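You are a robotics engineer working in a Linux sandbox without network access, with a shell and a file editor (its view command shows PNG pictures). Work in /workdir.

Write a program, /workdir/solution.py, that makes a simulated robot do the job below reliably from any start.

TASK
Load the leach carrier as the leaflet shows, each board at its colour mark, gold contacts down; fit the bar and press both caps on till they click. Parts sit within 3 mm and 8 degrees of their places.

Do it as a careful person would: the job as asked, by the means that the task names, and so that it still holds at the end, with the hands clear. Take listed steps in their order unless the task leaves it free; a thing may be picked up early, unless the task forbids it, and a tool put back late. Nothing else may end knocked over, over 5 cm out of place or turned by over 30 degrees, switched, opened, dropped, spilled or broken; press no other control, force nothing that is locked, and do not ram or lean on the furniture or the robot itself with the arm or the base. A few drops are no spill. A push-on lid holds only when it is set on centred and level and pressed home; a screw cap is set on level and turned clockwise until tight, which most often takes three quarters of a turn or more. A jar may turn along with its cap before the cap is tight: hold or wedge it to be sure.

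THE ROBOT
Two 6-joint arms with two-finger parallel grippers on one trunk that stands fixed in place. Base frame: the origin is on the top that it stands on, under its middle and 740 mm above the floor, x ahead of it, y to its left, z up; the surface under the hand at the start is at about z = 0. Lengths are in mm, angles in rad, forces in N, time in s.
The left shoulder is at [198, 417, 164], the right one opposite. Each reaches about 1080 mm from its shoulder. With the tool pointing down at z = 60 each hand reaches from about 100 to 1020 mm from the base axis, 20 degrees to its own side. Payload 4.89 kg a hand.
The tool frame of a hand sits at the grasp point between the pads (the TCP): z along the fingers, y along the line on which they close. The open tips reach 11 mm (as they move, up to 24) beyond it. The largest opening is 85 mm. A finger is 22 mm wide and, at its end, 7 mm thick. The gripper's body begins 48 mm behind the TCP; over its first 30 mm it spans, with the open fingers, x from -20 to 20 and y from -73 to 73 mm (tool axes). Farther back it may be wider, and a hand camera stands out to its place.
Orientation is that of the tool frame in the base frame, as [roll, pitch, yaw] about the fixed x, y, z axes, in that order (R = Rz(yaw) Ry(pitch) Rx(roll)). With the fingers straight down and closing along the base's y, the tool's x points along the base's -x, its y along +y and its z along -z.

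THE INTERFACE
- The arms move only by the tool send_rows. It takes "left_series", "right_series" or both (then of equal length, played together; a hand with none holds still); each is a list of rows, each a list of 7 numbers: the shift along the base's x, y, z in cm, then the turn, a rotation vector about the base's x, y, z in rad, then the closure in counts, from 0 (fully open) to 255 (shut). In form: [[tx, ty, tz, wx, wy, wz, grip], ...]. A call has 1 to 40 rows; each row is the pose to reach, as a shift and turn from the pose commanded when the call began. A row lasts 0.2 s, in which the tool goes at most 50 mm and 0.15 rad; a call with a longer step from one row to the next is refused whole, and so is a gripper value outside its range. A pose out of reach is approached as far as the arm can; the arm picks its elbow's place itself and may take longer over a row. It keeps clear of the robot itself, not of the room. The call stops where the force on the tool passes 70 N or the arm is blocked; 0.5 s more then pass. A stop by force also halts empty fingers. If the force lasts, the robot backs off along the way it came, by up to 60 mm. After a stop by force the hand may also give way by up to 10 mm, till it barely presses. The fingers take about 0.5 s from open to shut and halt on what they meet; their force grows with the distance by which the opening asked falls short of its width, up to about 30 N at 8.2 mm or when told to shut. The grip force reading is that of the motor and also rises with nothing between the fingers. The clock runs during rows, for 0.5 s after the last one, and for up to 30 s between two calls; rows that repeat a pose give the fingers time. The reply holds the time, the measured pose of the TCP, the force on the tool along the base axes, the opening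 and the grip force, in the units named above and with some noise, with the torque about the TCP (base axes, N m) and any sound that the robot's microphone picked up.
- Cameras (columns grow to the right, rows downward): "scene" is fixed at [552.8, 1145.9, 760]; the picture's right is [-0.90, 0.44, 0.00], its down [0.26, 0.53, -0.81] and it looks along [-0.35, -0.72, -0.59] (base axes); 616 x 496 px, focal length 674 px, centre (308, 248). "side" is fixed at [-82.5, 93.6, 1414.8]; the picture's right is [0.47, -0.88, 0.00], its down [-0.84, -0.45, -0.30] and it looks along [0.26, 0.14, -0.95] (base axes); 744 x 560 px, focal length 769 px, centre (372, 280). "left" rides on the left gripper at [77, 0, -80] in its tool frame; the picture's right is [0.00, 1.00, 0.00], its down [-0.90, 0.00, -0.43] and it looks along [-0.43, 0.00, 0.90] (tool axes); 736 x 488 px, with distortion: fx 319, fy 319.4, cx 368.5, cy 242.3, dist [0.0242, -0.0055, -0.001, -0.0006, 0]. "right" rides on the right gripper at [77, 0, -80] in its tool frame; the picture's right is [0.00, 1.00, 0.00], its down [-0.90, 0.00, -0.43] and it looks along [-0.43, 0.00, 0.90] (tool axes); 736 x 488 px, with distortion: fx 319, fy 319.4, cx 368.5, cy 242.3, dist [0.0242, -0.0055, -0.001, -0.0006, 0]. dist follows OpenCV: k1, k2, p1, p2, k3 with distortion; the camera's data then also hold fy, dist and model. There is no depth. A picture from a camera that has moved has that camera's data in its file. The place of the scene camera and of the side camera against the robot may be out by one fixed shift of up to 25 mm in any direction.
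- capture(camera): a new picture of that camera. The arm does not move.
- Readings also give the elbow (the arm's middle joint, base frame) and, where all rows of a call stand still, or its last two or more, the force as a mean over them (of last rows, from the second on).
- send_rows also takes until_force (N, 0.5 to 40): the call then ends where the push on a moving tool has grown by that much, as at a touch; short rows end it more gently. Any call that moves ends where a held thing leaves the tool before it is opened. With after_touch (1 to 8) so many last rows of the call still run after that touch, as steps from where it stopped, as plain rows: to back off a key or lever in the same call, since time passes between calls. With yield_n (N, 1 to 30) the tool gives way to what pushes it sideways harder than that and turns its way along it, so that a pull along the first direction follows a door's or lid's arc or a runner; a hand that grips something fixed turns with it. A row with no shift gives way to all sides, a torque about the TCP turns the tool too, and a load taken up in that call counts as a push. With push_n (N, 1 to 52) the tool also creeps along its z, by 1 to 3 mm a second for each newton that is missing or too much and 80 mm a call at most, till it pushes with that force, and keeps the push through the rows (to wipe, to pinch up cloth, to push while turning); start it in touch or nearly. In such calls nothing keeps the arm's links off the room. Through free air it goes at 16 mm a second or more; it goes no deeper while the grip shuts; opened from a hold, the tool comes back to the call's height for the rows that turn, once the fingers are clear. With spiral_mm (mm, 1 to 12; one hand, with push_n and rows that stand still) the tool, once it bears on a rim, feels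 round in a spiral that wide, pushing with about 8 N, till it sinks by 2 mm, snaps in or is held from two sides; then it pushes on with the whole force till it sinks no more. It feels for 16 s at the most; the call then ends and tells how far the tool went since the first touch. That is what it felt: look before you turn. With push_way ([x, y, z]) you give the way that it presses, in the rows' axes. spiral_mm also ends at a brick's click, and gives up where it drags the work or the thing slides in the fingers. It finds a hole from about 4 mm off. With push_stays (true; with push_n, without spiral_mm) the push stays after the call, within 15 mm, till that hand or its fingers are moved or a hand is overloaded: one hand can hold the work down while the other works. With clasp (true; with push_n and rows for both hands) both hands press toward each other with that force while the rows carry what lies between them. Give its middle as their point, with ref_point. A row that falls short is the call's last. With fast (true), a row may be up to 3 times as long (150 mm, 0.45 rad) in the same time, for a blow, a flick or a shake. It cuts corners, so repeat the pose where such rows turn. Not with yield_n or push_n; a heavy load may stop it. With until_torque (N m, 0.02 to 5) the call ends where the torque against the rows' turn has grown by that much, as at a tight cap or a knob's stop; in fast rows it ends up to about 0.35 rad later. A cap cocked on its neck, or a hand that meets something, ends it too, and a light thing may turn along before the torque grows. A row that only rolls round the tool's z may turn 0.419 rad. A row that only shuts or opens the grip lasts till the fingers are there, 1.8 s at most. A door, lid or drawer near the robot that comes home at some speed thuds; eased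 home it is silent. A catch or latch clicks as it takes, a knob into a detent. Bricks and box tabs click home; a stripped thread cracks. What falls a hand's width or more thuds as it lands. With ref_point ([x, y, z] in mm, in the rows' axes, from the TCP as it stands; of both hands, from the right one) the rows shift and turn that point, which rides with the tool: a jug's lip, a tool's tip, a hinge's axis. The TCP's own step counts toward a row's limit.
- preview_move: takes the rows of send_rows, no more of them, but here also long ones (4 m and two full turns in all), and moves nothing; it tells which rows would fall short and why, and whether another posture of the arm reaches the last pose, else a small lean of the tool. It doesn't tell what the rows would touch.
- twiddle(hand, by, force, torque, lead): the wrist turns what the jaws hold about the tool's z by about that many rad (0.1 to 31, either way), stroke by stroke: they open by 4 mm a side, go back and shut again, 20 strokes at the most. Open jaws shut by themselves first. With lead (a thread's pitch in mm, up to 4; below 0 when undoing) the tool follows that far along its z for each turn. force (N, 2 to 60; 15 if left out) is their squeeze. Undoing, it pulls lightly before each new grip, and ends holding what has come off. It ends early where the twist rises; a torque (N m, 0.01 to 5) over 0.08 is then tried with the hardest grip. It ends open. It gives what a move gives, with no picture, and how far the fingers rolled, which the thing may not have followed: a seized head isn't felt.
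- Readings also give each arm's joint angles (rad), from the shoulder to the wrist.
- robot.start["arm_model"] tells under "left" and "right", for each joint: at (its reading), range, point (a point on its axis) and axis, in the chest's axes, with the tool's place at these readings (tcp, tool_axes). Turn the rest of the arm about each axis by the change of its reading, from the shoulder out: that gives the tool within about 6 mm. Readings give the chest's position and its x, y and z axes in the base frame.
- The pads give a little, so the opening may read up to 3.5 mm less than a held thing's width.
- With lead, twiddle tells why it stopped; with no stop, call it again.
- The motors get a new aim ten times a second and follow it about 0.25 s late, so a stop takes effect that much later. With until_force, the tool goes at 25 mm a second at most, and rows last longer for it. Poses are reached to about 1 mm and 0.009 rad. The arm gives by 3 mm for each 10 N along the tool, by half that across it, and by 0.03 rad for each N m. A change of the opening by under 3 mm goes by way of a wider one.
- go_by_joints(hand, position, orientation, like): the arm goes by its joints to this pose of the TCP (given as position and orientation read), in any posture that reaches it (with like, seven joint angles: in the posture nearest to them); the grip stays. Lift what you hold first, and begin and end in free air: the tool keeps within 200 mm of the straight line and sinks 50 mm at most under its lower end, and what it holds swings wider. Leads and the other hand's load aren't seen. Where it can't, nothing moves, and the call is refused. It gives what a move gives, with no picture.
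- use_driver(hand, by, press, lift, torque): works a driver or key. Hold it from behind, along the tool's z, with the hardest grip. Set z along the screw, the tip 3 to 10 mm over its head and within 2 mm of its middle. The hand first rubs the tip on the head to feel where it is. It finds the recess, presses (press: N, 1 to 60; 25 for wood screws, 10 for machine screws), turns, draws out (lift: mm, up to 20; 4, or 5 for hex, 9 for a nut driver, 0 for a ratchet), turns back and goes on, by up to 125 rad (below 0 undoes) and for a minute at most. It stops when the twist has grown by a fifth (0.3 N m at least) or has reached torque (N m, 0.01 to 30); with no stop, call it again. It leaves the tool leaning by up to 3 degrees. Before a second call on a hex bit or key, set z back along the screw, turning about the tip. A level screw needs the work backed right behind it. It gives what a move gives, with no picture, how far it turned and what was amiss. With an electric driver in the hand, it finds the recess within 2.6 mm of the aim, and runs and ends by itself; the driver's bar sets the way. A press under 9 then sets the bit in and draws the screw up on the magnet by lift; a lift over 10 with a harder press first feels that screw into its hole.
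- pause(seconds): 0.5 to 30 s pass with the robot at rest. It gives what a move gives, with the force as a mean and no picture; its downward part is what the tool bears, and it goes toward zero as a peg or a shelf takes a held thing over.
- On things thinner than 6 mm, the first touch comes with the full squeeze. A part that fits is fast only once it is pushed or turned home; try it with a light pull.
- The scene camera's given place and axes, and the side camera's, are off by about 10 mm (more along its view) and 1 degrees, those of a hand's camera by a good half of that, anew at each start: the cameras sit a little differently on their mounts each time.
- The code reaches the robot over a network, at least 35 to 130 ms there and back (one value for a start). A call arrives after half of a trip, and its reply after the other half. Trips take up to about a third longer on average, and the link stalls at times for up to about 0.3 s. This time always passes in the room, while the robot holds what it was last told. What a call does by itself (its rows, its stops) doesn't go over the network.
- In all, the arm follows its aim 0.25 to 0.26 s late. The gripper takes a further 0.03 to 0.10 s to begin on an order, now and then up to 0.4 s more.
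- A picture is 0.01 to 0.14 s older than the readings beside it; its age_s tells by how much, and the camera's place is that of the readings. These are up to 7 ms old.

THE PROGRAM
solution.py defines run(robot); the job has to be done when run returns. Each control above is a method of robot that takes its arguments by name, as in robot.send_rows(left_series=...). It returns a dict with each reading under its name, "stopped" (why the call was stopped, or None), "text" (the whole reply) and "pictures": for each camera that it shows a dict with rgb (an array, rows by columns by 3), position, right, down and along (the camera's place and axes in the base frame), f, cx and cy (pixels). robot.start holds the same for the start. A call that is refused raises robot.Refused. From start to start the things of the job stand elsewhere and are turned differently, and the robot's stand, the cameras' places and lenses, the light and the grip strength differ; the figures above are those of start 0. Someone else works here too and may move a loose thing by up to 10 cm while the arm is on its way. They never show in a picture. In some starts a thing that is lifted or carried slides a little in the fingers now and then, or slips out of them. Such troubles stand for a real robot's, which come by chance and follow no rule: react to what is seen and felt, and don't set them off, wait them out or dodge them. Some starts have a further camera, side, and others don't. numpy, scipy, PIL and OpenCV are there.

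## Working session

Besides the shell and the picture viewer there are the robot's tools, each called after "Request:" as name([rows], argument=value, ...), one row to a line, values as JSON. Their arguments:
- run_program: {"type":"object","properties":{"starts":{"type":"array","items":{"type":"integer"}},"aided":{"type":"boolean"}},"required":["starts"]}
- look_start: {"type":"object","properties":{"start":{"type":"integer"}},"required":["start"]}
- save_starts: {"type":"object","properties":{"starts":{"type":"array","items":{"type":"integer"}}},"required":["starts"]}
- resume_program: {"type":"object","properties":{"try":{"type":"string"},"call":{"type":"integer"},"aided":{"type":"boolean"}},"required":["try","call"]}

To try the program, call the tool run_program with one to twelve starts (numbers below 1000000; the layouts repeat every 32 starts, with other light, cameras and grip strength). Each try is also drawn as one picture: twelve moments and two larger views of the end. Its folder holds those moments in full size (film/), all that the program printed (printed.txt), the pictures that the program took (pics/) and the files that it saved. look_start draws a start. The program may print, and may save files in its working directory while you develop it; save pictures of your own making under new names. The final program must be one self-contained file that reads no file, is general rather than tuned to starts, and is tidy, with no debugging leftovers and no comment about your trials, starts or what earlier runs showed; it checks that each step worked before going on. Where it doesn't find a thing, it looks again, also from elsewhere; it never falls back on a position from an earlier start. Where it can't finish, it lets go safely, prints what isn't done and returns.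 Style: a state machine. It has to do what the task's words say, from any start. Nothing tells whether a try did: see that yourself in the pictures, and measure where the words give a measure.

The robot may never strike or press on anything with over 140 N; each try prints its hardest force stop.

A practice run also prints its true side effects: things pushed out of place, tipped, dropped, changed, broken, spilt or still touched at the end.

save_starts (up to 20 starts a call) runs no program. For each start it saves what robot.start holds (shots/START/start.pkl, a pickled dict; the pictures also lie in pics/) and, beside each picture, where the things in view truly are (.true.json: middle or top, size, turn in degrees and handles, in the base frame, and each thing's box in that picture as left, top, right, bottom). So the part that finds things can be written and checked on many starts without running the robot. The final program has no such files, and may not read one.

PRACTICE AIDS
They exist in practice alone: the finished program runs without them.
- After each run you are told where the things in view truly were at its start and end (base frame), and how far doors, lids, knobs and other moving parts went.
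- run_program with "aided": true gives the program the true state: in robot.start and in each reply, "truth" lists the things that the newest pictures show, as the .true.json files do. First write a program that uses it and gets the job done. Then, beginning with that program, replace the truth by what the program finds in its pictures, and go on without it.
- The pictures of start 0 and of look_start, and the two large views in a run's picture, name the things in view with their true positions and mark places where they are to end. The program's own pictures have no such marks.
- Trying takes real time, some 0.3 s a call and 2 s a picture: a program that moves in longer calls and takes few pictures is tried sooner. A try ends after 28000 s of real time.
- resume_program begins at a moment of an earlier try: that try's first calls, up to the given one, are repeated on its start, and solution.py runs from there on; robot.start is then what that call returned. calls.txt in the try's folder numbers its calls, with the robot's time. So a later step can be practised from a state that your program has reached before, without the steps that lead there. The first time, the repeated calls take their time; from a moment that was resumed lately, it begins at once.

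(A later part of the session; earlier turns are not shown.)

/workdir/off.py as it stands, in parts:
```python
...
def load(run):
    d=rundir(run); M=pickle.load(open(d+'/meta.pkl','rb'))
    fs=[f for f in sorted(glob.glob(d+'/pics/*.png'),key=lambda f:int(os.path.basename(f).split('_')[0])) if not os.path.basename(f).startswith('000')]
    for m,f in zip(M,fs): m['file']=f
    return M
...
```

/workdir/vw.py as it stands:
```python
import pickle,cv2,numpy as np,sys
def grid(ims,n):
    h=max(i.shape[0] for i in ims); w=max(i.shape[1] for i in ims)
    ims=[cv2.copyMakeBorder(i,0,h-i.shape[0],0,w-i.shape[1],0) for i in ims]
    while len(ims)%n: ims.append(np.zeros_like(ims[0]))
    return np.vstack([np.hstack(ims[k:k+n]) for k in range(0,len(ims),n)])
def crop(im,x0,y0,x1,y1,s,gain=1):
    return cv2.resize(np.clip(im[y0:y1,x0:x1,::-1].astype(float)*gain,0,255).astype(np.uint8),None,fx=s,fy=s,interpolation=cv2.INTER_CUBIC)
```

```bash
cd /workdir; cat src/p3_parts.py
```

```text
# ---------------------------------------------------------------------------------------------
# Boards and racks

def chroma(rgb):
    return np.ptp(rgb, axis=-1)


def tints(rgb):
    """How strongly each value has each board colour; zero on the carrier, the racks and the bench."""
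    red, green, blue = np.moveaxis(rgb, -1, 0)
    excess = {"yellow": np.minimum(red, 1.6 * green - 0.3 * red) - 2 * blue, "green": green - 1.2 * np.maximum(red, blue),
              "blue": blue - 1.25 * np.maximum(red, green), "red": red - 1.9 * np.maximum(green, blue)}
    return {colour: np.maximum(value, 0.0) for colour, value in excess.items()}


def trace_top_edge(view, frame, length, reach):
    """Finds a board's top edge near the frame: a tinted line, lighter than the face below it and
    lighter or more tinted than what lies behind it.

    Gives the share of the line that is plain to see (None if it is hidden) and the y at which it seems
    to pass either end.
    """
    places, ys = np.linspace(-0.9, 0.9, 24), np.arange(-reach - 5, reach + 5, 0.2)
    points = apply(frame, lattice(places * length / 2, ys, [0.0])).reshape(len(places), len(ys), 3)
    rgb, seen = view.sample(points), view.shows(points)
    level = np.where(seen, rgb.max(2), np.nan)
    side = 1 if apply(inverse(frame), view.eye)[1] < 0 else -1
    rise, fall = (np.nan_to_num(level - np.roll(level, s * 7, 1)) for s in (side, -side))
    plain = (rise > 6 + 0.12 * level) & (chroma(rgb) > 3 + 0.1 * level)
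    plain &= (fall > 0.25 * level) | (chroma(rgb) - np.roll(chroma(rgb), -side * 8, 1) > 9)
    merit = np.where(plain, np.sqrt(np.maximum(rise + 0.5 * np.maximum(fall, 0), 0)), 0)
    middles, slopes = np.meshgrid(np.arange(-reach, reach + 0.1, 0.2), np.arange(-0.6 * reach, 0.6 * reach + 0.1, 0.2))
    lines = middles.reshape(-1, 1) + slopes.reshape(-1, 1) * places
    rows, columns = np.arange(len(places)), np.clip(np.round((lines - ys[0]) / 0.2).astype(int), 0, len(ys) - 1)
    best = np.argmax(merit[rows, columns].sum(1) - 0.5 * np.abs(slopes.ravel()))
    visible = seen[rows, columns[best]]
    share = plain[rows, columns[best]][visible].mean() if visible.sum() >= 6 else None
    return share, middles.flat[best] + slopes.flat[best] * np.array([-1.0, 1.0])


def shows_board(view, berth, reach=3.0):
    """Whether a board's top edge runs along the berth; None if the view can't tell."""
    share, _ = trace_top_edge(view, berth.frame, berth.length, reach)
    return None if share is None else share > 0.6


def standing_board(view, board):
    """The exact frame of a standing board, from its top edge and the end under the camera; or None."""
    share, ends = trace_top_edge(view, board.frame, board.length, 5.0)
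    trace_log("top edge", share, np.round(ends, 1))  #DBG
    if share is None or share < 0.45:
        return None
    frame = board.frame @ pose(y=ends.mean(), yaw=(ends[1] - ends[0]) / board.length)
    side = np.sign(apply(inverse(frame), view.eye)[0])
    xs = np.arange(-18.0, 14.0, 0.25)
    points = apply(frame, lattice(side * (board.length / 2 + xs), [-0.4, 0.0, 0.4], [0.0])).reshape(len(xs), 3, 3)
    rgb = view.sample(points)
    level = np.convolve((chroma(rgb) * rgb.max(2)).max(1), np.ones(5) / 5, "same")
    end = xs[np.argmax((level < 0.3 * np.median(level[:20])) & (xs > xs[20]))]
    trace_log("top end", end)  #DBG
    return frame @ pose(x=side * end) if view.shows(points, 2.0).all() and abs(end) < 12 else frame


def rack_matches(view, rack):
    """Whether boards stand in the slots where they should, and in none beside them."""
    for x in Tray(rack.frame, rack.slots + 2).slot_xs:
        expected = [berth for berth in rack.berths if berth.filled and berth.x == x]
        shares = [trace_top_edge(view, b.frame, b.length, 3.0)[0] for b in expected or [Berth(rack, x, 0.0, "green")]]
        shares = [share for share in shares if share is not None]
        if shares and (max(shares) < 0.25 if expected else max(shares) > 0.8):
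            trace_log("mismatch", x, shares)  #DBG
            return False
    return True


def spot_racks(view, carrier):
    """Rough middles of the dark, colourful boxes on the bench."""
    top = TopView(view, TRAY_TOP + 8, step=3.0)
    top.valid &= ~carrier.covers(top.points, 5.0)
    colourful = (sum(tints(top.rgb).values()) > 4) & top.valid
    allowed = cv2.blur(colourful.astype(np.float32), (30, 30)) > 0.03
    middles = []
    for _ in range(3):
        score, frame = top.best_box(top.darkness(), (2.7 * RACK_PITCH, TRAY_HALF_WIDTH), allowed)
        trace_log("rack?", round(score, 2), np.round(frame[:2, 3]))  #DBG
        if score > 0.6:
            middles.append(frame[:3, 3])
        allowed &= ~Tray(frame, 6).covers(top.points, 45.0)
    return middles


def spot_boards(view, rack, point, radius, others=()):
    """The frame within radius of the point at which the rack's boards match the light lines best."""
    half = 105
    top = TopView(view, BOARD_TOP, around(point, radius + half), 1.0)
    for tray in others:
        top.valid &= ~tray.covers(top.points)
    level = top.rgb.max(2)
    thin = cv2.morphologyEx(level, cv2.MORPH_TOPHAT, np.ones((4, 4), np.uint8))
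    lines = (np.clip((thin - 6) / 25, 0, 1) * (chroma(top.rgb) > 3 + 0.08 * level) * top.valid).astype(np.float32)

    def attempt(yaw):
        pattern = np.zeros((2 * half, 2 * half), np.uint8)
        for berth in (b for b in rack.berths if b.filled):
            ends = apply(pose(half, half, 0, yaw), [(berth.x, berth.y + s * berth.length / 2, 0) for s in (-1, 1)])
            cv2.line(pattern, *(tuple(int(round(16 * v)) for v in end[1::-1]) for end in ends), 255, 1, cv2.LINE_AA, 4)
        pattern = (pattern / max(pattern.sum(), 1)).astype(np.float32)
        pattern = 4 * cv2.GaussianBlur(pattern, (0, 0), 1.0) - 4 * cv2.GaussianBlur(pattern, (0, 0), 6.0)
        _, score, _, (column, row) = cv2.minMaxLoc(cv2.matchTemplate(lines, pattern, cv2.TM_CCORR))
        return score, yaw, pose(*top.points[row + half, column + half, :2], 0.0, yaw)

    rough = max((attempt(heading(rack.frame) + turn) for turn in np.radians(np.arange(-90, 90, 2.0))), key=lambda r: r[0])
    score, _, frame = max((attempt(rough[1] + turn) for turn in np.radians([-1, -0.5, 0, 0.5, 1])), key=lambda r: r[0])
    trace_log("lines", round(score, 2), np.round(frame[:2, 3], 1), round(np.degrees(heading(frame)), 1))  #DBG
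    return frame if score > 0.25 else None


def full_rack(frame, slots):
    rack = Tray(frame, slots)
    rack.berths = [Berth(rack, x, 0.0, "green", filled=True) for x in rack.slot_xs]
    return rack


def identify_rack(view, middle):
    """The rack near this point, seen from above, with as many slots as it shows boards; or None."""
    frame = spot_boards(view, full_rack(np.eye(4), 5), middle, 40)
    if frame is None:
        return None
    longer = full_rack(frame, 9)
    xs = [berth.x for berth in longer.berths if shows_board(view, berth)]
    trace_log("rack slots", xs, [round(trace_top_edge(view, b.frame, 133, 3)[0] or -1, 2) for b in longer.berths])  #DBG
    if len(xs) < 3:
        return None
    return full_rack(frame @ pose(x=(xs[0] + xs[-1]) / 2), round((xs[-1] - xs[0]) / RACK_PITCH) + 1)


def read_face(view, frame, length):
    """A standing board's colour and whether black chips break it up on the side in view; or None."""
    xs, zs = np.arange(-length / 2 + 3, length / 2 - 3), np.arange(-16.0, -4.0)
    points = apply(frame, lattice(xs, [0.0], zs)).reshape(len(xs), len(zs), 3)
    points = points[view.shows(points).all(1)]
    if len(points) < 0.4 * len(xs):
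        return None
    rgb = view.sample(points)
    values = tints(rgb)
    colour = max(values, key=lambda c: values[c].mean())
    along = (chroma(rgb) / (rgb.max(2) + 8))[:, 2:9].mean(1)
    evenness = np.percentile(along, 25) / max(np.percentile(along, 90), 1e-3)
    trace_log("face", {c[0]: round(float(v.mean()), 1) for c, v in values.items()}, round(evenness, 2))  #DBG
    if values[colour].mean() < 0.6 * sum(v.mean() for v in values.values()) + 0.3:
        return None
    return colour, evenness < 0.68


def read_rack(view, rack):
    """The berths of a full rack that is seen from one end, or None if some board is not plain to see."""
    eye = apply(inverse(rack.frame), view.eye)
    berths = []
    for slot in rack.berths:
        face = read_face(view, slot.frame, slot.length)
        if face is None:
            return None
        colour, chips_in_view = face
        for berth in berths_of(rack, slot.x, colour):
            berth.chips, berth.filled = (1 if (eye[0] > slot.x) == chips_in_view else -1), True
            berths.append(berth)
    return berths


def held_board_shift(view, frame, length):
    """How far a held board is from the frame along its length, read at the end under the camera
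    against a plain ground; or None."""
    eye = apply(inverse(frame), view.eye)
    side = np.sign(eye[0])
    z = -BOARD_HEIGHT if abs(eye[0]) > length / 2 else 0.0
    xs, ys = length / 2 + np.arange(-24.0, 24.0, 0.1), np.arange(-5.0, 5.1, 0.2)
    points = apply(frame, lattice(side * xs, ys, [z])).reshape(len(xs), len(ys), 3)
    seen = view.shows(points, 3.0).all(1)
    if seen.sum() < 100:
        return None
    xs, rgb = xs[seen], view.sample(points[seen]) + 12
    changes = [rgb[:, 18:-18] / flank - 1 for flank in (rgb[:, :-36], rgb[:, 36:])]
    left, right = (np.dstack([2 * np.diff(change, axis=2), change[..., 2]]) for change in changes)
    ridge = np.linalg.norm(np.where(left * right > 0, np.minimum(np.abs(left), np.abs(right)), 0), axis=2)
    profile = np.convolve(ridge.max(1), np.ones(5) / 5, "same")
    ends = [k for k in range(25, len(xs) - 40) if profile[k] > 0.16 and profile[k + 1:k + 40].max() <= 0.16
            and np.median(profile[k - 25:k]) > 0.2]
    if not ends:
        return None
    half = 0.5 * np.median(profile[ends[0] - 20:ends[0] - 5])
    last = ends[0] - 20 + np.flatnonzero(profile[ends[0] - 20:ends[0] + 8] > half)[-1]
    trace_log("profile", " ".join("%2d" % (100 * p) for p in profile[max(last - 48, 0):last + 40:4]))  #DBG
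    return side * (xs[last] - length / 2)


# ---------------------------------------------------------------------------------------------
# A board that has fallen

class Silhouette:
    """How much each place of a view looks like a stray board, redrawn on one level: above 0 for its
    colour and below 0 for others. floor holds the height at which each ray meets something known."""
    LEVEL = 20.0

    def __init__(self, view, colour, trays, area):
        self.top = top = TopView(view, self.LEVEL, area, 1.0)
        self.floor, alike = np.zeros(top.valid.shape, np.float32), np.zeros(top.valid.shape, np.uint8)
        least_saturation = np.full(top.valid.shape, 0.27, np.float32)
        berths = [berth for tray in trays for berth in tray.berths if berth.filled]
        for tray in trays:
            self._paint(self.floor, tray.frame, (tray.half_length, TRAY_HALF_WIDTH), (0.0, TRAY_TOP), TRAY_TOP)
            if tray.is_carrier:
                side = np.sign(apply(inverse(tray.frame), view.eye)[1])
                self._paint(alike, tray.frame @ pose(y=side * TRAY_HALF_WIDTH), (112.0, 1.0), (0.0, TRAY_TOP - 1), 1)
                # A board that mirrors the pale carrier loses most of its colour.
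                self._paint(least_saturation, tray.frame, (tray.half_length, TRAY_HALF_WIDTH), (TRAY_TOP,), 0.1)
        for z, berth in itertools.product(np.arange(-21.0, 0.0, 3.0), berths):
            self._paint(self.floor, berth.frame, (berth.length / 2, 1.5), (z, z + 3), BOARD_TOP + z + 1.5)
        for berth in (berth for berth in berths if berth.colour == colour):
            self._paint(alike, berth.frame, (berth.length / 2 + 1, 4.0), (-21.0, 0.0), 1)
        own = colour_masks(top.rgb, least_saturation)[colour]
        self.own = cv2.morphologyEx((own & top.valid & (alike == 0)).astype(np.uint8), cv2.MORPH_OPEN, np.ones((2, 2)))
        filled = cv2.morphologyEx(self.own, cv2.MORPH_CLOSE, cv2.getStructuringElement(cv2.MORPH_ELLIPSE, (15, 15)))
        if colour == "yellow":
            filled = cv2.erode(filled, np.ones((3, 3)))     # a divider's thickness widens its outline
        doubt = np.where(top.against_bench(top.rgb.min(2)) > 0.1, -0.2, -0.5)
        # The glossy faces of the other boards mirror a stray's colour.
        trust = np.where(self.floor > TRAY_TOP, 0.1, 1.0)
        self.weights = cv2.GaussianBlur(np.where(filled, trust, np.where(top.valid & (alike == 0), doubt, 0.0)), (0, 0), 1.0)

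    def _paint(self, layer, frame, half_size, zs, value):
        corners = apply(frame, lattice(*([-half, half] for half in half_size), zs))
        cv2.fillConvexPoly(layer, cv2.convexHull(np.stack(self.top.cells(corners)[::-1], 1)), value)

    def match(self, points, normals):
        """For each set of points that covers a board: its weight in the view, and the size it appears in."""
        cells, rays = self.top.cells(points), self.top.eye - points.mean(1)
        open_to_view = points[..., 2] > self.floor[cells]
        sizes = np.abs(np.sum(normals * rays, 1)) * (self.top.eye[2] - self.LEVEL) ** 2 / rays[:, 2] ** 3
        return sizes * (self.weights[cells] * open_to_view).mean(1), sizes * open_to_view.mean(1)


def evolve(poses, judge, steps):
    """The best pose (place, roll, pitch and yaw) that comes of weeding these out and varying them by
    ever smaller steps. judge gives the merits of poses at one of three degrees of fineness."""
    random = np.random.default_rng(0)
    for spread, fineness, kept in zip(np.geomspace(1.0, 0.04, 24), [0] * 8 + [1] * 10 + [2] * 6, np.geomspace(200, 20, 24)):
        poses = poses[np.argsort(-judge(poses, fineness))[:int(kept)]]
        poses = np.r_[poses, np.repeat(poses, 8, 0) + spread * random.normal(size=(8 * len(poses), 6)) * steps]
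    return poses[np.argmax(judge(poses, 2))]


def locate_board(views, colour, trays, point, radius):
    """The frame of a board that stands, leans or lies within radius of the point, taking its higher
    long edge for its top; or None."""
    length, random = BOARD_LENGTH[colour], np.random.default_rng(0)
    height = BOARD_HEIGHT - (0.0 if colour == "yellow" else CONTACTS_HEIGHT)
    silhouettes = [Silhouette(view, colour, trays, around(point, radius + 90)) for view in views]

    def judge(poses, fineness):
        axes, density = Rotation.from_euler("xyz", poses[:, 3:]).as_matrix(), 3 * 2 ** fineness
        xs, zs = ((np.arange(n) + 0.5) / n - 0.5 for n in (round(density * length / height), density))
        points = poses[:, None, :3] + lattice(length * xs, [0.0], height * zs) @ axes.transpose(0, 2, 1)
        clearance = points[..., 2] - ground_level(points, trays)
        weight, size = np.sum([s.match(points, axes[:, :, 1]) for s in silhouettes], 0)
        floating = np.clip(clearance.min(1) - 2 - 5 * np.abs(axes[:, 2, 2]), 0, 8)
        return weight - 0.02 * floating - 0.4 * np.abs(poses[:, 4]), size

    seeds = []
    for silhouette in silhouettes:
        places, eye = silhouette.top.points[silhouette.own > 0, :2], silhouette.top.eye
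        places = places[np.linalg.norm(places - point[:2], axis=1) < radius]
        if len(places) > 100:
            places, zs = random.choice(places, 8000), random.uniform(1.0, 42.0, (8000, 1))
            places = eye[:2] + (places - eye[:2]) * (eye[2] - zs) / (eye[2] - Silhouette.LEVEL)
            seeds.append(np.c_[places, zs, random.uniform(-1, 1, (8000, 3)) * (np.pi / 2, 0.0, np.pi / 2)])
    if not seeds:
        return None
    best = evolve(np.concatenate(seeds), lambda *arguments: judge(*arguments)[0], (4.0, 4.0, 4.0, 0.25, 0.04, 0.07))
    (weight,), (size,) = judge(best[None], 2)
    x, y, z, roll, pitch, yaw = best
    trace_log("stray", np.round(best[:3], 1), np.round(np.degrees(best[3:]), 1), round(weight, 2), round(size, 2))  #DBG
    if weight < max(0.25 * size, 0.15):
        return None
    roll = wrap(2 * roll) / 2
    return pose(x, y, z, yaw, pitch, roll) @ pose(z=(height if abs(roll) < 1.2 else BOARD_HEIGHT) / 2)


def contacts_side(view, frame, length):
    """The side, along the frame's y, on which a board that lies in its xy plane has its gold contacts."""
    gold = []
    for side in (-1, 1):
        points = apply(frame, lattice(np.arange(6 - length / 2, length / 2 - 6, 0.5),
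                                      side * (BOARD_HEIGHT / 2 - np.linspace(1.0, CONTACTS_HEIGHT - 1.0, 5)), [0.0]))
        rgb = view.sample(points[view.shows(points)])
        gold.append(np.median((rgb[:, :2].min(1) - rgb[:, 2]) / (chroma(rgb) + 25)))
    trace_log("gold", np.round(gold, 2))  #DBG
    return 1 if gold[1] > gold[0] else -1


# ---------------------------------------------------------------------------------------------
# The bar and the caps

def spot_bar(view, trays):
    """A rough frame for the bar on the bench, from its two dark holes in even grey; or None."""
    top = TopView(view, BAR_THICKNESS, step=1.5)
    for tray in trays:
        top.valid &= ~tray.covers(top.points)
    level = cv2.GaussianBlur(np.log(top.rgb.max(2) + 10), (0, 0), 1.0)
    offsets = np.round(circle(12)[:, :2] * 10.5 / top.step).astype(int)
    depth = np.min([np.roll(level, offset, (0, 1)) for offset in offsets], 0) - level
    holes = np.argwhere(top.valid & (depth > 0.12) & (depth == cv2.dilate(depth, np.ones((7, 7)))))
    holes = sorted(map(tuple, holes), key=lambda hole: -depth[hole])[:60]
    best, frame = 0.1, None
    for a, b in itertools.combinations(holes, 2):
        span = top.points[a] - top.points[b]
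        if abs(np.linalg.norm(span) - 2 * POST_X) < 7:
            guess = pose(*(top.points[a] + top.points[b])[:2] / 2, 0.0, np.arctan2(span[1], span[0]))
            plate = apply(guess, lattice(np.r_[-116:-84:4, 88:117:4], [-9.0, 0.0, 9.0], [BAR_THICKNESS]))
            rgb = view.sample(plate[view.shows(plate)]) + 10 if view.shows(plate).any() else np.eye(3) + 1
            score = min(depth[a], depth[b]) - np.log(rgb.max(1)).std() - 2 * max(np.mean(chroma(rgb) / rgb.max(1)) - 0.15, 0)
            if score > best:
                trace_log("holes", np.round(guess[:2, 3]), round(np.degrees(heading(guess))), round(depth[a], 2), round(depth[b], 2), round(score, 2))  #DBG
                best, frame = score, guess
    return frame


def measure_bar(view, guess):
    """The bar's exact frame near the guess, from the rims of its holes; or None."""
    centres = []
    for x in (-POST_X, POST_X):
        points = apply(guess, lattice(x + np.arange(-16.0, 16.1, 0.5), np.arange(-16.0, 16.1, 0.5), [BAR_THICKNESS]))
        level = np.log(view.sample(points, view.grey).clip(0) + 10).reshape(65, 65)
        disc = cv2.circle(np.ones((29, 29), np.float32), (14, 14), round(2 * BAR_HOLE_RADIUS), 0.0, -1)
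        _, match, _, (column, row) = cv2.minMaxLoc(cv2.matchTemplate(level, disc, cv2.TM_CCOEFF_NORMED))
        centres.append(points[(row + 14) * 65 + column + 14])
        trace_log("hole match", round(match, 2), np.round(centres[-1], 1))  #DBG
        if match < 0.6 or not view.shows(centres[-1]):
            return None
    span = centres[1] - centres[0]
    frame = pose(*np.mean(centres, 0)[:2], guess[2, 3], np.arctan2(span[1], span[0]))
    rims = Edges.join([(BAR_HOLE_RADIUS * circle(32) + (x, 0, BAR_THICKNESS), circle(32), "slot") for x in (-POST_X, POST_X)])
    for reach in (2.0, 1.2):
        trace = Trace(view, frame, rims, reach)
        frame = fit_flat(trace, frame, 0.4)
    trace_log("bar", np.round(frame[:2, 3], 2), round(np.degrees(heading(frame)), 2), round(np.linalg.norm(span), 1), trace.support(frame, "slot"), round(np.median(trace.errors(frame)), 2))  #DBG
    return frame if abs(np.linalg.norm(span) - 2 * POST_X) < 4 and trace.support(frame, "slot")[1] > 0.5 else None


def bar_outline(spacing):
    """Points along the edges of the bar's blocks, each with the normals of the two faces that meet there."""
    rows = []
    for (middle, half), axis in itertools.product(BAR_BLOCKS, range(3)):
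        along, first, second = np.roll(np.eye(3), -axis, 0)
        count = round(2 * half[axis] / spacing)
        for share, a, b in itertools.product((np.arange(count) + 0.5) / max(count, 1) * 2 - 1, (-1, 1), (-1, 1)):
            rows.append((middle + half * (share * along + a * first + b * second), a * first, b * second))
    return np.array(rows).transpose(1, 0, 2)


class Sketch:
    """A view redrawn on one level as lines of each direction, and as the places that are as grey as the bar."""
    LEVEL = 20.0
    WAYS = 16

    def __init__(self, view, area):
        self.top = top = TopView(view, self.LEVEL, area, 1.0)
        level = top.against_bench(top.rgb.max(2))
        self.grey = cv2.blur(((chroma(top.rgb) < 5 + 0.2 * top.rgb.max(2)) & (level > -0.9) & (level < 0.4)
                              & (top.warmth(closed=False) < 0.5)).astype(np.float32), (3, 3))
        slopes = np.gradient(cv2.GaussianBlur(level, (0, 0), 0.6))
        strength = np.hypot(*slopes)
        self.direction = np.arctan2(slopes[0], -slopes[1])
        self.edges = np.tanh(strength / 0.05) * top.valid * (strength > 0.6 * cv2.dilate(strength, np.ones((3, 3))))
        lines = [self.edges * np.cos(self.direction - way * np.pi / self.WAYS) ** 12 for way in range(self.WAYS)]
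        self.lines = [np.dstack([cv2.GaussianBlur(cv2.dilate(layer, np.ones((reach, reach))), (0, 0), blur) for layer in lines])
                      for reach, blur in ((5, 2.0), (3, 1.0), (1, 0.6))]

    def match(self, places, axes, outline, fineness):
        """For each pose of the bar, how well the view shows the edges that face it."""
        points, first, second = (part @ axes.transpose(0, 2, 1) for part in outline)
        points = points + places[:, None]
        rays, cells = self.top.eye - points, self.top.cells(points)
        shown = (np.maximum(np.sum(rays * first, 2), np.sum(rays * second, 2)) > 0) & self.top.valid[cells]
        along = self.top.places(points + np.cross(first, second)) - self.top.places(points)
        ways = np.round(np.arctan2(along[..., 1], along[..., 0]) * self.WAYS / np.pi).astype(int) % self.WAYS
        merit = self.lines[fineness][(*cells, ways)] + self.grey[self.top.cells(points - 3.0 * (first + second))] - 1
        return np.mean(merit * shown, 1) / 0.75


def locate_bar(views, trays, point, radius):
    """The frame of the bar within radius of the point, however it lies; or None."""
    random, outlines = np.random.default_rng(0), [bar_outline(spacing) for spacing in (24.0, 12.0, 6.0)]
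    plate_halves = [(outlines[0][0, :, 2] <= BAR_THICKNESS) & (side * outlines[0][0, :, 0] > 0) for side in (-1, 1)]
    sketches = [Sketch(view, around(point, radius + 160)) for view in views]

    def judge(poses, fineness):
        axes = Rotation.from_euler("xyz", poses[:, 3:]).as_matrix()
        merit = np.mean([sketch.match(poses[:, :3], axes, outlines[fineness], fineness) for sketch in sketches], 0)
        points = poses[:, None, :3] + outlines[0][0] @ axes.transpose(0, 2, 1)
        sunk = np.max(ground_level(points, trays) - points[..., 2], 1)
        clearance = points[..., 2] - highest_support(points, trays)
        afloat = np.max([clearance[:, half].min(1) for half in plate_halves], 0)
        return merit - 0.03 * (np.clip(sunk - 0.5, 0, None) + np.clip(afloat - 0.5, 0, 8))

    # Each first guess lays one of the plate's long edges along a straight line in a view.
    seeds = []
    for sketch in sketches:
        top, count = sketch.top, 6000
        doubled = [cv2.GaussianBlur(sketch.edges * turn(2 * sketch.direction), (0, 0), 5.0) for turn in (np.sin, np.cos)]
        weights = (sketch.edges * np.hypot(*doubled) * cv2.dilate(sketch.grey, np.ones((7, 7))) * top.near(point, radius + 60)).ravel()
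        cells = np.unravel_index(random.choice(len(weights), count, p=(weights + 1e-12) / np.sum(weights + 1e-12)), top.valid.shape)
        angles = np.c_[random.choice([0.0, -1.76, 1.76], count) + 0.15 * random.normal(size=count), np.zeros(count),
                       np.arctan2(*doubled)[cells] / 2]
        axes = Rotation.from_euler("xyz", angles).as_matrix()
        spots = np.c_[random.uniform(-140, 140, count), random.choice([-1, 1], count) * BAR_HALF_WIDTH, np.full(count, BAR_THICKNESS)]
        offsets = np.einsum("nij,nj->ni", axes, spots)
        levels = np.where(np.abs(angles[:, 0]) > 1, BAR_HALF_WIDTH, 0.0) + random.choice([0.0, 0.0, TRAY_TOP, BOARD_TOP], count)
        rays = top.points[cells] - top.eye
        seeds.append(np.c_[top.eye + rays * ((levels + offsets[:, 2] - top.eye[2]) / rays[:, 2])[:, None] - offsets, angles])
    best = evolve(np.concatenate(seeds), judge, (6.0, 6.0, 4.0, 0.15, 0.03, 0.025))
    trace_log("fallen bar", np.round(best[:3], 1), np.round(np.degrees(best[3:]), 1), np.round([judge(best[None], k)[0] for k in range(3)], 2))  #DBG
    return pose(*best[:3], *best[:2:-1]) if judge(best[None], 1)[0] > 0.4 else None


def spot_caps(view, trays):
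    """Rough places of the round orange things of a cap's size that stand on the bare bench."""
    top = TopView(view, 0.7 * CAP_HEIGHT, CAP_AREA, 1.5)
    orange = colour_masks(top.rgb)["orange"] & top.valid
    _, _, stats, middles = cv2.connectedComponentsWithStats(orange.astype(np.uint8))
    bare, bright, places = top.bareness(), orange & (top.against_bench(top.rgb[..., 0]) > 0.15), []
    for (_, _, width, height, area), (column, row) in zip(stats[1:], middles[1:]):
        place = top.points[0, 0] * (1, 1, 0) + (top.step * row, top.step * column, 0.0)
        size = area * top.step ** 2 / (np.pi * CAP_RADIUS ** 2)
        free = not any(tray.covers(place) or tray.hides(view.eye, place + (0, 0, 0.7 * CAP_HEIGHT)) for tray in trays)
        if free and 0.45 < size < 2.2 and max(width, height) * top.step < 45:
            ring = top.near(place, 34) & ~top.near(place, 22) & top.valid
            trace_log("cap?", np.round(place), round(size, 2), round(bare[ring].mean(), 2), round(bright[top.near(place, 10)].mean(), 2))  #DBG
            if bare[ring].mean() > 0.4 and bright[top.near(place, 10)].mean() > 0.3:
                places.append((abs(size - 1.2) - 2 * bare[ring].mean(), place))
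    return [place for _, place in sorted(places, key=lambda entry: entry[0])]


def measure_cap(view, guess):
    """The middle of the foot of an upright cap near the guess, from its outline; or None."""
    def outline(place):
        rims = np.concatenate([place + CAP_RADIUS * circle(48) + (0, 0, z) for z in (0.0, CAP_HEIGHT)])
        moments = cv2.moments(cv2.convexHull(view.project(rims).astype(np.float32)))
        return np.array([moments["m10"], moments["m01"]]) / moments["m00"], moments["m00"]

    orange = cv2.morphologyEx(colour_masks(view.rgb)["orange"].astype(np.uint8), cv2.MORPH_CLOSE, np.ones((3, 3)))
    _, _, stats, middles = cv2.connectedComponentsWithStats(orange)
    middle, area = outline(guess)
    blobs = [k for k in range(1, len(stats)) if stats[k, cv2.CC_STAT_AREA] > 0.5 * area]
    if not blobs:
        return None
    blob = min(blobs, key=lambda k: np.linalg.norm(middles[k] - middle))
    shift = least_squares(lambda s: outline(guess + (*s, 0.0))[0] - middles[blob], np.ones(2), diff_step=0.2).x
    place = guess + (*shift, 0.0)
    size = stats[blob, cv2.CC_STAT_AREA] / outline(place)[1]
    trace_log("cap", np.round(place, 2), round(size, 2))  #DBG
    return place if np.linalg.norm(shift) < 15 and 0.8 < size < 1.2 else None
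```

```bash
cd /workdir; cat src/p4_hand.py; cat dev_tail.py; cat off.py
```

```text
# ---------------------------------------------------------------------------------------------
# The hands

SAFE_HEIGHT = 115.0
PARK = {"left": tool_pose(150, 180, 640, -0.8), "right": tool_pose(350, -470, 380, 0.0)}
OPEN_GROUND = {"left": (410.0, 340.0), "right": (370.0, -60.0)}
EASY = 3.0
TOO_STRAINED = 12.0
ROWS_PER_CALL = 22


class Dropped(Trouble):
    """A held thing left the fingers, the tool being at this pose."""

    def __init__(self, tool):
        super().__init__("a part slipped out of the fingers")
        self.tool = tool


def viewpoint(target, yaw, height, lean):
    """The tool pose whose camera, facing along yaw, looks at the target from this height."""
    tool = tool_pose(0, 0, 0, yaw, CAMERA_LEAN - lean)
    back = height * np.tan(lean)
    eye = np.asarray(target, float) + (-back * np.cos(yaw), -back * np.sin(yaw), height)
    return shifted(tool, eye - (tool @ CAMERA_ON_TOOL)[:3, 3])


def leaflet_overlap(tool):
    """How far the gripper or its camera reaches into the room where the leaflet leans."""
    hull = apply(tool, [(x, y, z) for x, ys, z in ((-20, 75, -48), (20, 75, -48), (100, 25, -65)) for y in (-ys, ys)])
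    return max(0.0, np.max(hull[:, 0] - 0.5 * hull[:, 2]) - 480.0)


class Hand:
    """One arm. Every move is reckoned from the measured pose, so that servo errors don't add up."""

    def __init__(self, robot, name):
        self.robot, self.name = robot, name
        self.handedness = 1 if name == "left" else -1
        self.mount, self.gains = None, 1.0
        self.grip = 0
        self.holding = self.heard_snap = False
        self.picked_at = self.least_gap = None
        self._note(robot.start)

    def _note(self, reply):
        roll, pitch, yaw = reply[self.name + "_orientation"]
        self.tool = pose(*reply[self.name + "_position"], yaw, pitch, roll)
        self.gap = reply[self.name + "_finger_gap"]
        self.push = reply[self.name + "_force"][2]
        self.joints = reply[self.name + "_joint angles"]

    @property
    def parked(self):
        return np.linalg.norm(self.tool[:3, 3] - PARK[self.name][:3, 3]) < 15

    def eye_at(self, tool):
        return (tool @ CAMERA_ON_TOOL @ twist(self.mount))[:3, 3]

    def look(self):
        picture = self.robot.capture(camera=self.name)["pictures"][self.name]
        return View(picture, self.tool, self.gap, self.mount, self.gains)

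    # Judging poses

    def _wrist(self, tool):
        """The wrist's distance from the arm's axis, its height, and the yaw that leaves it unwound."""
        wrist = apply(tool, (0, 0, -WRIST_LENGTH))
        dx, dy = wrist[:2] - ARM_BASE[self.name]
        radius = max(np.hypot(dx, dy), WRIST_OFFSET + 1)
        return radius, wrist[2], np.arctan2(dy, dx) + self.handedness * np.arcsin(WRIST_OFFSET / radius)

    def strain(self, tool):
        """Zero for an easy pose, more as it nears the limits of the arm or the robot's own body."""
        radius, height, neutral = self._wrist(tool)
        stretch = np.hypot(np.sqrt(radius ** 2 - WRIST_OFFSET ** 2) - 100, height - SHOULDER_HEIGHT)
        winding = abs(wrap(heading(tool) - neutral))
        strain = max(0, 250 - radius) / 6 + max(0, stretch - 780) / 5 + max(0, winding - 2.7) * 40 + 0.1 * winding
        points = apply(tool, [(0, 0, 0), (0, 0, -WRIST_LENGTH), (90, 0, -80)])
        for spot, room in ((ARM_BASE["left"], 170), (ARM_BASE["right"], 170), (MAST, 130)):
            fingers, wrist, camera = (max(0, room - distance(point, spot)) for point in points)
            strain += (max(fingers, wrist) + camera) / 15
        return strain

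    def effort(self, tool):
        return self.strain(tool) + leaflet_overlap(tool) / 3

    def _rows(self, poses):
        rows, last = [], np.zeros(3)
        for target in poses:
            turn = turn_between(self.tool, target)
            other_way = turn - 2 * np.pi * unit(turn)
            last = other_way if np.linalg.norm(other_way - last) < np.linalg.norm(turn - last) else turn
            rows.append([*map(float, (target[:3, 3] - self.tool[:3, 3]) / 10), *map(float, last), self.grip])
        return {self.name + "_series": rows}

    def _path(self, stops, step, turn_step, unwind):
        """Poses along straight lines through the stops. With unwind, turns respect the wrist's range."""
        path, start = [], self.tool
        by_joints = self.handedness * (self.joints[6] - self.joints[0])
        start_yaw = by_joints + wrap(heading(start) - by_joints)
        for end in stops:
            anchor = self._wrist(end)[2] if unwind else start_yaw
            end_yaw = anchor + wrap(heading(end) - anchor)
            upright = pose(yaw=-start_yaw) @ start
            lean = turn_between(upright, pose(yaw=-end_yaw) @ end)
            shift = end[:3, 3] - start[:3, 3]
            count = int(max(np.linalg.norm(shift) / step,
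                            (abs(end_yaw - start_yaw) + np.linalg.norm(lean)) / turn_step)) + 1
            for share in np.arange(1, count + 1) / count:
                between = pose(yaw=start_yaw + share * (end_yaw - start_yaw)) @ twist([*share * lean, 0, 0, 0]) @ upright
                between[:3, 3] = start[:3, 3] + share * shift
                path.append(between)
            start, start_yaw = end, end_yaw
        return path

    def can_pass(self, stops, unwind=False):
        try:
            reply = self.robot.preview_move(**self._rows(self._path(stops, 150.0, 0.7, unwind)))
        except self.robot.Refused:
            return False
        return "fall short" not in reply["text"]

    def route(self, target):
        """Stops that lead to the target above everything on the bench, or None."""
        rise, fall = ([raised(p, SAFE_HEIGHT - p[2, 3])] if p[2, 3] < SAFE_HEIGHT - 25 else [] for p in (self.tool, target))
        height = max(self.tool[2, 3], target[2, 3], 200.0)
        for detour in ([], [tool_pose(*OPEN_GROUND[self.name], height, -0.4 * self.handedness)]):
            if self.can_pass([*rise, *detour, *fall, target], unwind=True):
                return [*rise, *detour, *fall, target]
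        return None

    # Moving

    def _send(self, poses, **options):
        reply = self.robot.send_rows(**self._rows(poses), **options)
        self._note(reply)
        self.heard_snap |= any(line.startswith("heard") and ("snap" in line or "click" in line)
                               for line in reply["text"].splitlines())
        lost = "left the" in (reply["stopped"] or "")
        if self.holding and (lost or self.gap < self.least_gap):
            self.holding = False
            raise Dropped(self.tool)
        if lost:
            return self._send(poses, **options)
        if reply["stopped"] and not options:
            raise Trouble(f"the {self.name} arm was stopped: {reply['stopped']}")
        return reply

    def move(self, *stops, unwind=False, slack=10.0):
        path = self._path(stops, 42.0, 0.13, unwind) + 3 * [stops[-1]]
        while path:
            count = len(path) if len(path) <= ROWS_PER_CALL + 3 else ROWS_PER_CALL
            self._send(path[:count])
            path = path[count:]
        if np.linalg.norm(self.tool[:3, 3] - stops[-1][:3, 3]) > slack:
            raise Trouble(f"the {self.name} arm fell short")

    def rise(self, height=SAFE_HEIGHT):
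        if self.tool[2, 3] < height - 12:
            self.move(raised(self.tool, height - self.tool[2, 3]), slack=25.0)

    def try_travel(self, target, gap=None):
        """Goes to the target if there is a way, an empty hand taking this opening as it goes."""
        self.rise()
        stops = self.route(target)
        if stops:
            if gap is not None and not self.holding:
                self.aim_gap(gap)
            self.move(*stops, unwind=True)
        return bool(stops)

    def park(self):
        """Goes out of the other arm's way, by its joints if no straight way is left."""
        park = PARK[self.name]
        if not self.parked and not self.try_travel(park):
            self.rise(SAFE_HEIGHT + 80)
            self._note(self.robot.go_by_joints(hand=self.name, position=park[:3, 3].tolist(),
                                               orientation=Rotation.from_matrix(park[:3, :3]).as_euler("xyz").tolist()))

    def travel(self, target, gap=None):
        if not self.try_travel(target, gap):
            raise Trouble(f"the {self.name} arm finds no way")

    def settle(self, target, point, room):
        """Brings a point that rides with the tool to where the target pose has it, to within room
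        along the fingers' width, across them and in height; or until the tool rests on something."""
        level = pose(yaw=heading(target))[:3, :3]
        for attempt in range(10):
            miss = apply(target, point) - apply(self.tool, point)
            turn = np.linalg.norm(turn_between(self.tool, target))
            if np.all(np.abs(miss @ level) < np.multiply(room, 1 + 0.1 * attempt)) and turn < 0.009 or self.push > 6.0:
                break
            self.move(target if turn > 0.006 else shifted(self.tool, miss))
        trace_log("settled", attempt, np.round((apply(self.tool, point) - apply(target, point)) @ level, 2), np.round(turn_between(self.tool, target) @ level * 1000, 1))  #DBG

    def feel(self, shift, force, step=2.0):
        """Shifts the tool until the force has grown by that much, and tells whether it has."""
        path = self._path([shifted(self.tool, shift)], max(step, np.linalg.norm(shift) / 35), 1.0, False)
        return bool(self._send(path, until_force=force)["stopped"])

    def feel_down(self, z, force, step=2.0):
        """Lowers the TCP to this level or to a touch, and tells whether it touched."""
        return self.feel((0.0, 0.0, z - self.tool[2, 3]), force, step)

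    def wipe(self, shift, force):
        """Shifts the tool while it keeps pressing on what it touches."""
        self._send([self.tool] * 3 + self._path([shifted(self.tool, shift)], 3.0, 1.0, False), push_n=force)

    def circle_round(self, middle, length, width, force):
        """Presses lightly while the tool goes once round a level oval, longer along the fingers' width."""
        level = pose(*middle[:2], self.tool[2, 3], heading(self.tool))
        spots = apply(level, circle(8 + 2 * round(length)) * (length, width, 0.0))
        self._send([shifted(self.tool, spot - self.tool[:3, 3]) for spot in (*spots, spots[0])], push_n=force, push_way=[0, 0, -1])

    def aim_gap(self, gap):
        """Sets the opening that the fingers take during the next move."""
        self.grip = int(round(255 * (1 - gap / FULL_GAP)))
        self.holding = False

    def set_gap(self, gap):
        self.aim_gap(gap)
        self._send([self.tool] * 3)

    def grasp(self, least, most, aim=0.0):
        """Shuts the fingers, and opens them again unless what they hold is of the expected thickness."""
        gap = self.gap
        self.set_gap(aim)
        if not least < self.gap < most:
            self.set_gap(gap)
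            raise Trouble("the fingers missed a part")
        self.holding, self.picked_at, self.least_gap = True, self.tool, least - 0.1

    def pinch(self, target, gap, approach, thickness, room=(1.0, 0.7, 2.0)):
        """Comes to the target over the last stretch given by approach, feeling its way, and grasps there."""
        self.aim_gap(gap)
        self.settle(shifted(target, -np.asarray(approach)), FINGERTIPS, room)
        way = unit(np.asarray(approach))
        if self.feel(way * (way @ (target[:3, 3] - self.tool[:3, 3])), 6.0):
            raise Trouble("the fingers met something on their way to a part")
        self.grasp(*thickness)

    def touch(self, tool, level):
        """Shuts the fingers above this pose and lowers them onto what should lie at this level.
        Gives how much higher it was met, or None if nothing was."""
        touching = raised(tool, level - lowest_tip(tool))
        above = raised(touching, 13.0)
        for _ in range(3):
            self.move(raised(self.tool, max(0.0, level + 13.0 - lowest_tip(self.tool))), above)
            if self.grip < 255:
                self.set_gap(0.0)
            self.settle(above, FINGERTIPS, (3.0, 1.5, 3.0))
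            met = self.feel_down(touching[2, 3] - 4.0, 3.0, 1.5)
            aside = apply(inverse(touching) @ self.tool, FINGERTIPS)[1]
            trace_log("HEIGHT", met, round(lowest_tip(self.tool) - level, 2), round(aside, 1))  #DBG
            if abs(aside) < 2.8:
                break
            above = above @ pose(y=-aside / 2)
        return lowest_tip(self.tool) - level if met else None


# ---- dev only ----
import time as _time, pickle as _pickle, traceback as _tb, sys as _sys
np.set_printoptions(precision=3, suppress=True, linewidth=200, legacy='1.25')
_log = open('log.txt', 'w')
_D = dict(clock=0.0, truth={}, n=0, meta=[], t0=_time.time())
def trace_log(*a): print('%7.1f' % _D['clock'], *a, file=_log, flush=True)
class _Proxy:
    def __init__(s, r):
        s._r = r; s.start = dict(r.start); s.Refused = r.Refused; s.start['pictures'] = {'left': None, 'right': None, **r.start['pictures']}
    def __getattr__(s, name):
        f = getattr(s._r, name)
        def call(**kw):
            _D['n'] += 1
            if _D['n'] > _D.get('cap', 1600): raise SystemError('call cap')
            try: r = f(**kw)
            except s.Refused as e:
                trace_log('#%d' % _D['n'], name, 'REFUSED', str(e)[:200]); raise
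            _D['clock'] = r.get('clock', _D['clock'])
            if name == 'capture':
                pic = r['pictures'][kw['camera']]
                fr = _sys._getframe(1); names = []; hand = fr.f_locals.get('self')
                while fr and len(names) < 4: names.append(fr.f_code.co_name); fr = fr.f_back
                k = len(_D['meta'])
                _D['meta'].append(dict(k=k, call=_D['n'], by=names, hand=kw['camera'], gap=getattr(hand, 'gap', 85), mount=getattr(hand, 'mount', None), gains=getattr(hand, 'gains', 1.0), tool=getattr(hand, 'tool', None), truth=r.get('truth'), pic={a: b for a, b in pic.items() if a != 'rgb'}))
                _pickle.dump(_D['meta'], open('meta.pkl', 'wb'))
                _D['truth'] = r.get('truth')
                trace_log('#%d' % _D['n'], 'PIC', k, kw['camera'], names[1:3])
                job = _D.get('job')
                if r.get('truth') and names[1] in ('insert_board', 'pick_board'):
                    T = _D['meta'][-1]['tool']; F = T @ job.held if names[1] == 'insert_board' else job.transfer.source.frame
                    q = min(r['truth'], key=lambda q: np.linalg.norm(apply(inverse(F), q['centre']) - (0, 0, -15)))
                    trace_log('TRUE', names[1][:4], (apply(inverse(F), q['centre']) + (0, 0, 15)).round(1), q['tilt'])
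            elif name == 'preview_move':
                if 'fall short' in r['text']: trace_log('#%d' % _D['n'], 'preview', r['text'][:170])
            else:
                h = 'left' if 'left_series' in kw else 'right'
                extra = [l for l in r['text'].split('\n') if not l.startswith(('left', 'right', 'chest', 'clock', 'stopped in', 'hardest', 'stops so'))]
                trace_log('#%d' % _D['n'], ' mv', h[0], len(kw.get(h + '_series', [])), r[h + '_position'], 'F', r[h + '_force'], r[h + '_ft_torque'], 'gap', r[h + '_finger_gap'], r[h + '_finger_force'], {k: v for k, v in kw.items() if 'series' not in k} or '', (r['stopped'] or '')[:110], extra or '')
                hd = _sys._getframe(1).f_locals.get('self')
                if r.get('truth') and getattr(hd, 'holding', False):
                    ro, pi_, ya = r[h + '_orientation']; T = inverse(pose(*r[h + '_position'], ya, pi_, ro))
                    q = min(r['truth'], key=lambda q: np.linalg.norm(apply(T, q['centre']) * (0.3, 2, 1) - (0, 0, 25)))
                    trace_log('INHAND', q['name'][:5], apply(T, q['centre']).round().astype(int), q['tilt'], 'z', q['foot_top_z'][0])
            return r
        return call
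def _mk(name): return globals()[name].__new__(globals()[name])
class _P(_pickle.Pickler):
    def persistent_id(s, o):
        if isinstance(o, _Proxy): return ('robot',)
        if isinstance(o, type) and globals().get(o.__name__) is o and o.__module__ == __name__: return ('cls', o.__name__)
        if isinstance(o, State): return ('state', o.name)
        if isinstance(o, dict) and 'rgb' in o: return ('pic',)
        return None
class _U(_pickle.Unpickler):
    def persistent_load(s, k):
        return {'robot': lambda: _D['robot'], 'cls': lambda: globals()[k[1]], 'state': lambda: State[k[1]], 'pic': lambda: None}[k[0]]()
def checkpoint(job, state):
    _D['job'] = job
    trace_log('==', state.name, 'after call', _D['n'])
    _D.setdefault('ck', {})
    import io
    f = io.BytesIO(); _P(f).dump((job, state)); _D['ck'][_D['n']] = f.getvalue()
    _pickle.dump(_D['ck'], open('ck.pkl', 'wb'))
def restore(robot, path, call):
    import io
    _D['robot'] = robot; _D['n'] = call
    job, state = _U(io.BytesIO(_pickle.load(open(path, 'rb'))[call])).load()
    for h in job.hands:
        h._note(robot.start)
    return job, state
def resume(robot, job, state): return job, state
_run = run
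def run(robot):
    try: _run(_Proxy(robot))
    except Exception:
        print(_tb.format_exc()[-900:]); trace_log(_tb.format_exc())
    print('calls', _D['n'], 'pics', len(_D['meta']), 'real %.0f' % (_time.time() - _D['t0']))
import glob,pickle,json,time,sys,os,re
from PIL import Image
def trace_log(*a): print('   ',*a)
for f in sorted(glob.glob('/workdir/src/p*.py')): exec(compile(open(f).read(),f,'exec'))
from vw import grid,crop
np.set_printoptions(precision=3,suppress=True,linewidth=170,legacy='1.25')
def rundir(run):
    run=str(run).split(":"); return glob.glob(f"/workdir/runs/{int(run[0]):03d}_start{run[1] if len(run)>1 else chr(42)}")[0]
def load(run):
    d=rundir(run); M=pickle.load(open(d+'/meta.pkl','rb'))
    fs=[f for f in sorted(glob.glob(d+'/pics/*.png'),key=lambda f:int(os.path.basename(f).split('_')[0])) if not os.path.basename(f).startswith('000')]
    for m,f in zip(M,fs): m['file']=f
    return M
def view_of(m,mount='own'):
    p=dict(m['pic']); p['rgb']=np.array(Image.open(m['file']).convert('RGB'))
    return View(p,m['tool'] if 'tool' in m else old_tool(p),m['gap'],m['mount'] if isinstance(mount,str) else mount,m.get('gains',1.0))
import io
class _U(pickle.Unpickler):
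    def persistent_load(s,k): return {'robot':lambda:None,'cls':lambda:globals()[k[1]],'state':lambda:State[k[1]] if k[1] in State.__members__ else None,'pic':lambda:None}[k[0]]()
def job_at(run,call=None):
    ck=pickle.load(open(rundir(run)+'/ck.pkl','rb')); k=max(c for c in ck if call is None or c<=call)
    return _U(io.BytesIO(ck[k])).load()[0]

def old_tool(p):
    n=pose(*p['position']); n[:3,:3]=Rotation.from_matrix(np.stack([p[k] for k in ("right","down","along")],1)).as_matrix(); return n@inverse(CAMERA_ON_TOOL)
```

```bash
cd /workdir; cat show.py; cat sm.py; cat res.py; cat m2.py; python3 show.py 36:26 67,68 1
```

```text
exec(open('off.py').read())
M=load(sys.argv[1]); ks=[int(a) for a in sys.argv[2].split(',')]; sc=float(sys.argv[3]) if len(sys.argv)>3 else .55
ims=[cv2.putText(cv2.resize(cv2.imread(M[k]['file']),None,fx=sc,fy=sc,interpolation=cv2.INTER_AREA),str(k),(5,20),0,.7,(0,255,0),2) for k in ks]
cv2.imwrite('v/a.png',grid(ims,min(len(ks),int(1300/736/sc) or 1)))
import sys,glob,re
for d in sorted(glob.glob(f"runs/{int(sys.argv[1]):03d}_start*"),key=lambda d:int(d.split('start')[1])):
    try: L=open(d+'/log.txt').read().splitlines()
    except: continue
    hs=[float(l.split()[3]) for l in L if 'HEIGHT True' in l]
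    st=[l.split()[2] for l in L if l.split()[1:2]==['==']]
    odd={s:st.count(s) for s in set(st) if 'STRAY' in s or s in('RESEAT_BOARD','HAND_OVER','GIVE_UP')}
    print(d.split('/')[1],'pick',st.count('PICK_BOARD'),'ins',st.count('INSERT_BOARD'),'bar',st.count('PICK_BAR'),st.count('FIT_BAR'),'cap',st.count('FIT_CAP'),odd,'none',sum('end shift None' in l for l in L),[(l.split()[0],' '.join(l.split()[2:])[:60]) for l in L if 'TROUBLE' in l][:6])
# generic resume: RES = [(run dir, call, state name)], chosen by the clock
def resume(robot,job,state):
    def clock(d,c): return float([l for l in open(f'/workdir/runs/{d}/calls.txt') if l.split()[0]==str(c)][0].split()[1])
    d,c,name=min(RES,key=lambda r:abs(clock(*r[:2])-robot.start['clock']))
    fresh=job
    job,state=restore(robot,f'/workdir/runs/{d}/ck.pkl',c)
    for k,v in vars(fresh).items(): vars(job).setdefault(k,v)
    job.tried=[]; job.visits=Counter(); _D['cap']=c+1500; _D['res']=d
    trace_log('RESUMED',d,c)
    return job,State[name]
RES=[('033_start16',408,'SPOT_BAR'),('033_start22',433,'SPOT_BAR'),('033_start64',437,'SPOT_BAR'),('033_start71',421,'SPOT_BAR')]
MODES={'033_start16':['out','in','lean'],'033_start22':['in','onside','half','out'],'033_start64':['onside','across','pins','lean'],'033_start71':['half','out','across','pins']}; SEED=0
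```

View /workdir/v/a.png

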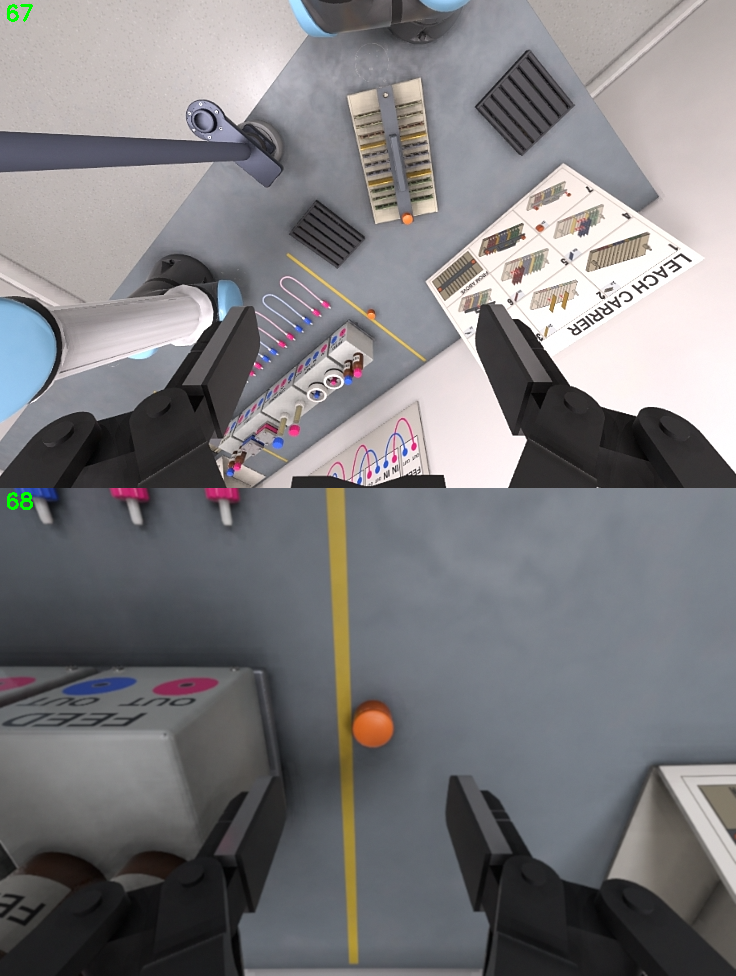

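```bash
cd /workdir; ls shots | head -40 | tr '\n' ' '; ls shots/0 shots/0/pics; python3 - <<'E'
import json,glob,collections
C=collections.defaultdict(list)
for d in sorted(glob.glob('shots/*')):
    seen=set()
    for f in glob.glob(d+'/pics/*.true.json'):
        J=json.load(open(f)); J=J if isinstance(J,list) else J.get('things',J)
        for q in J:
            if q['name'] not in seen: seen.add(q['name']); C[q['name']].append((d[6:],q.get('centre'),q.get('size')))
for k,v in C.items(): print(k,len(v),v[0])
E
```

```text
0 1 10 11 12 13 14 15 16 17 18 19 2 20 21 22 23 24 25 26 27 28 29 3 30 31 4 5 6 7 8 9 shots/0:
pics
start.pkl

shots/0/pics:
000_left.json
000_left.png
000_left.true.json
000_right.json
000_right.png
000_right.true.json
000_scene.json
000_scene.png
000_scene.true.json
000_side.json
000_side.png
000_side.true.json
leach carrier 32 ('0', [199.0, 185.0, 29.0], [285.0, 150.0, 58.0])
green desktop board 32 ('0', [285.0, 467.0, 23.0], [133.0, 2.0, 30.0])
yellow divider 32 ('0', [285.0, 401.0, 23.0], [140.0, 2.0, 30.0])
blue laptop board 32 ('0', [249.0, 445.0, 23.0], [68.0, 2.0, 30.0])
red desktop board 32 ('0', [285.0, 489.0, 23.0], [133.0, 2.0, 30.0])
grey clamp bar 32 ('0', [398.0, 241.0, 24.0], [285.0, 30.0, 48.0])
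```

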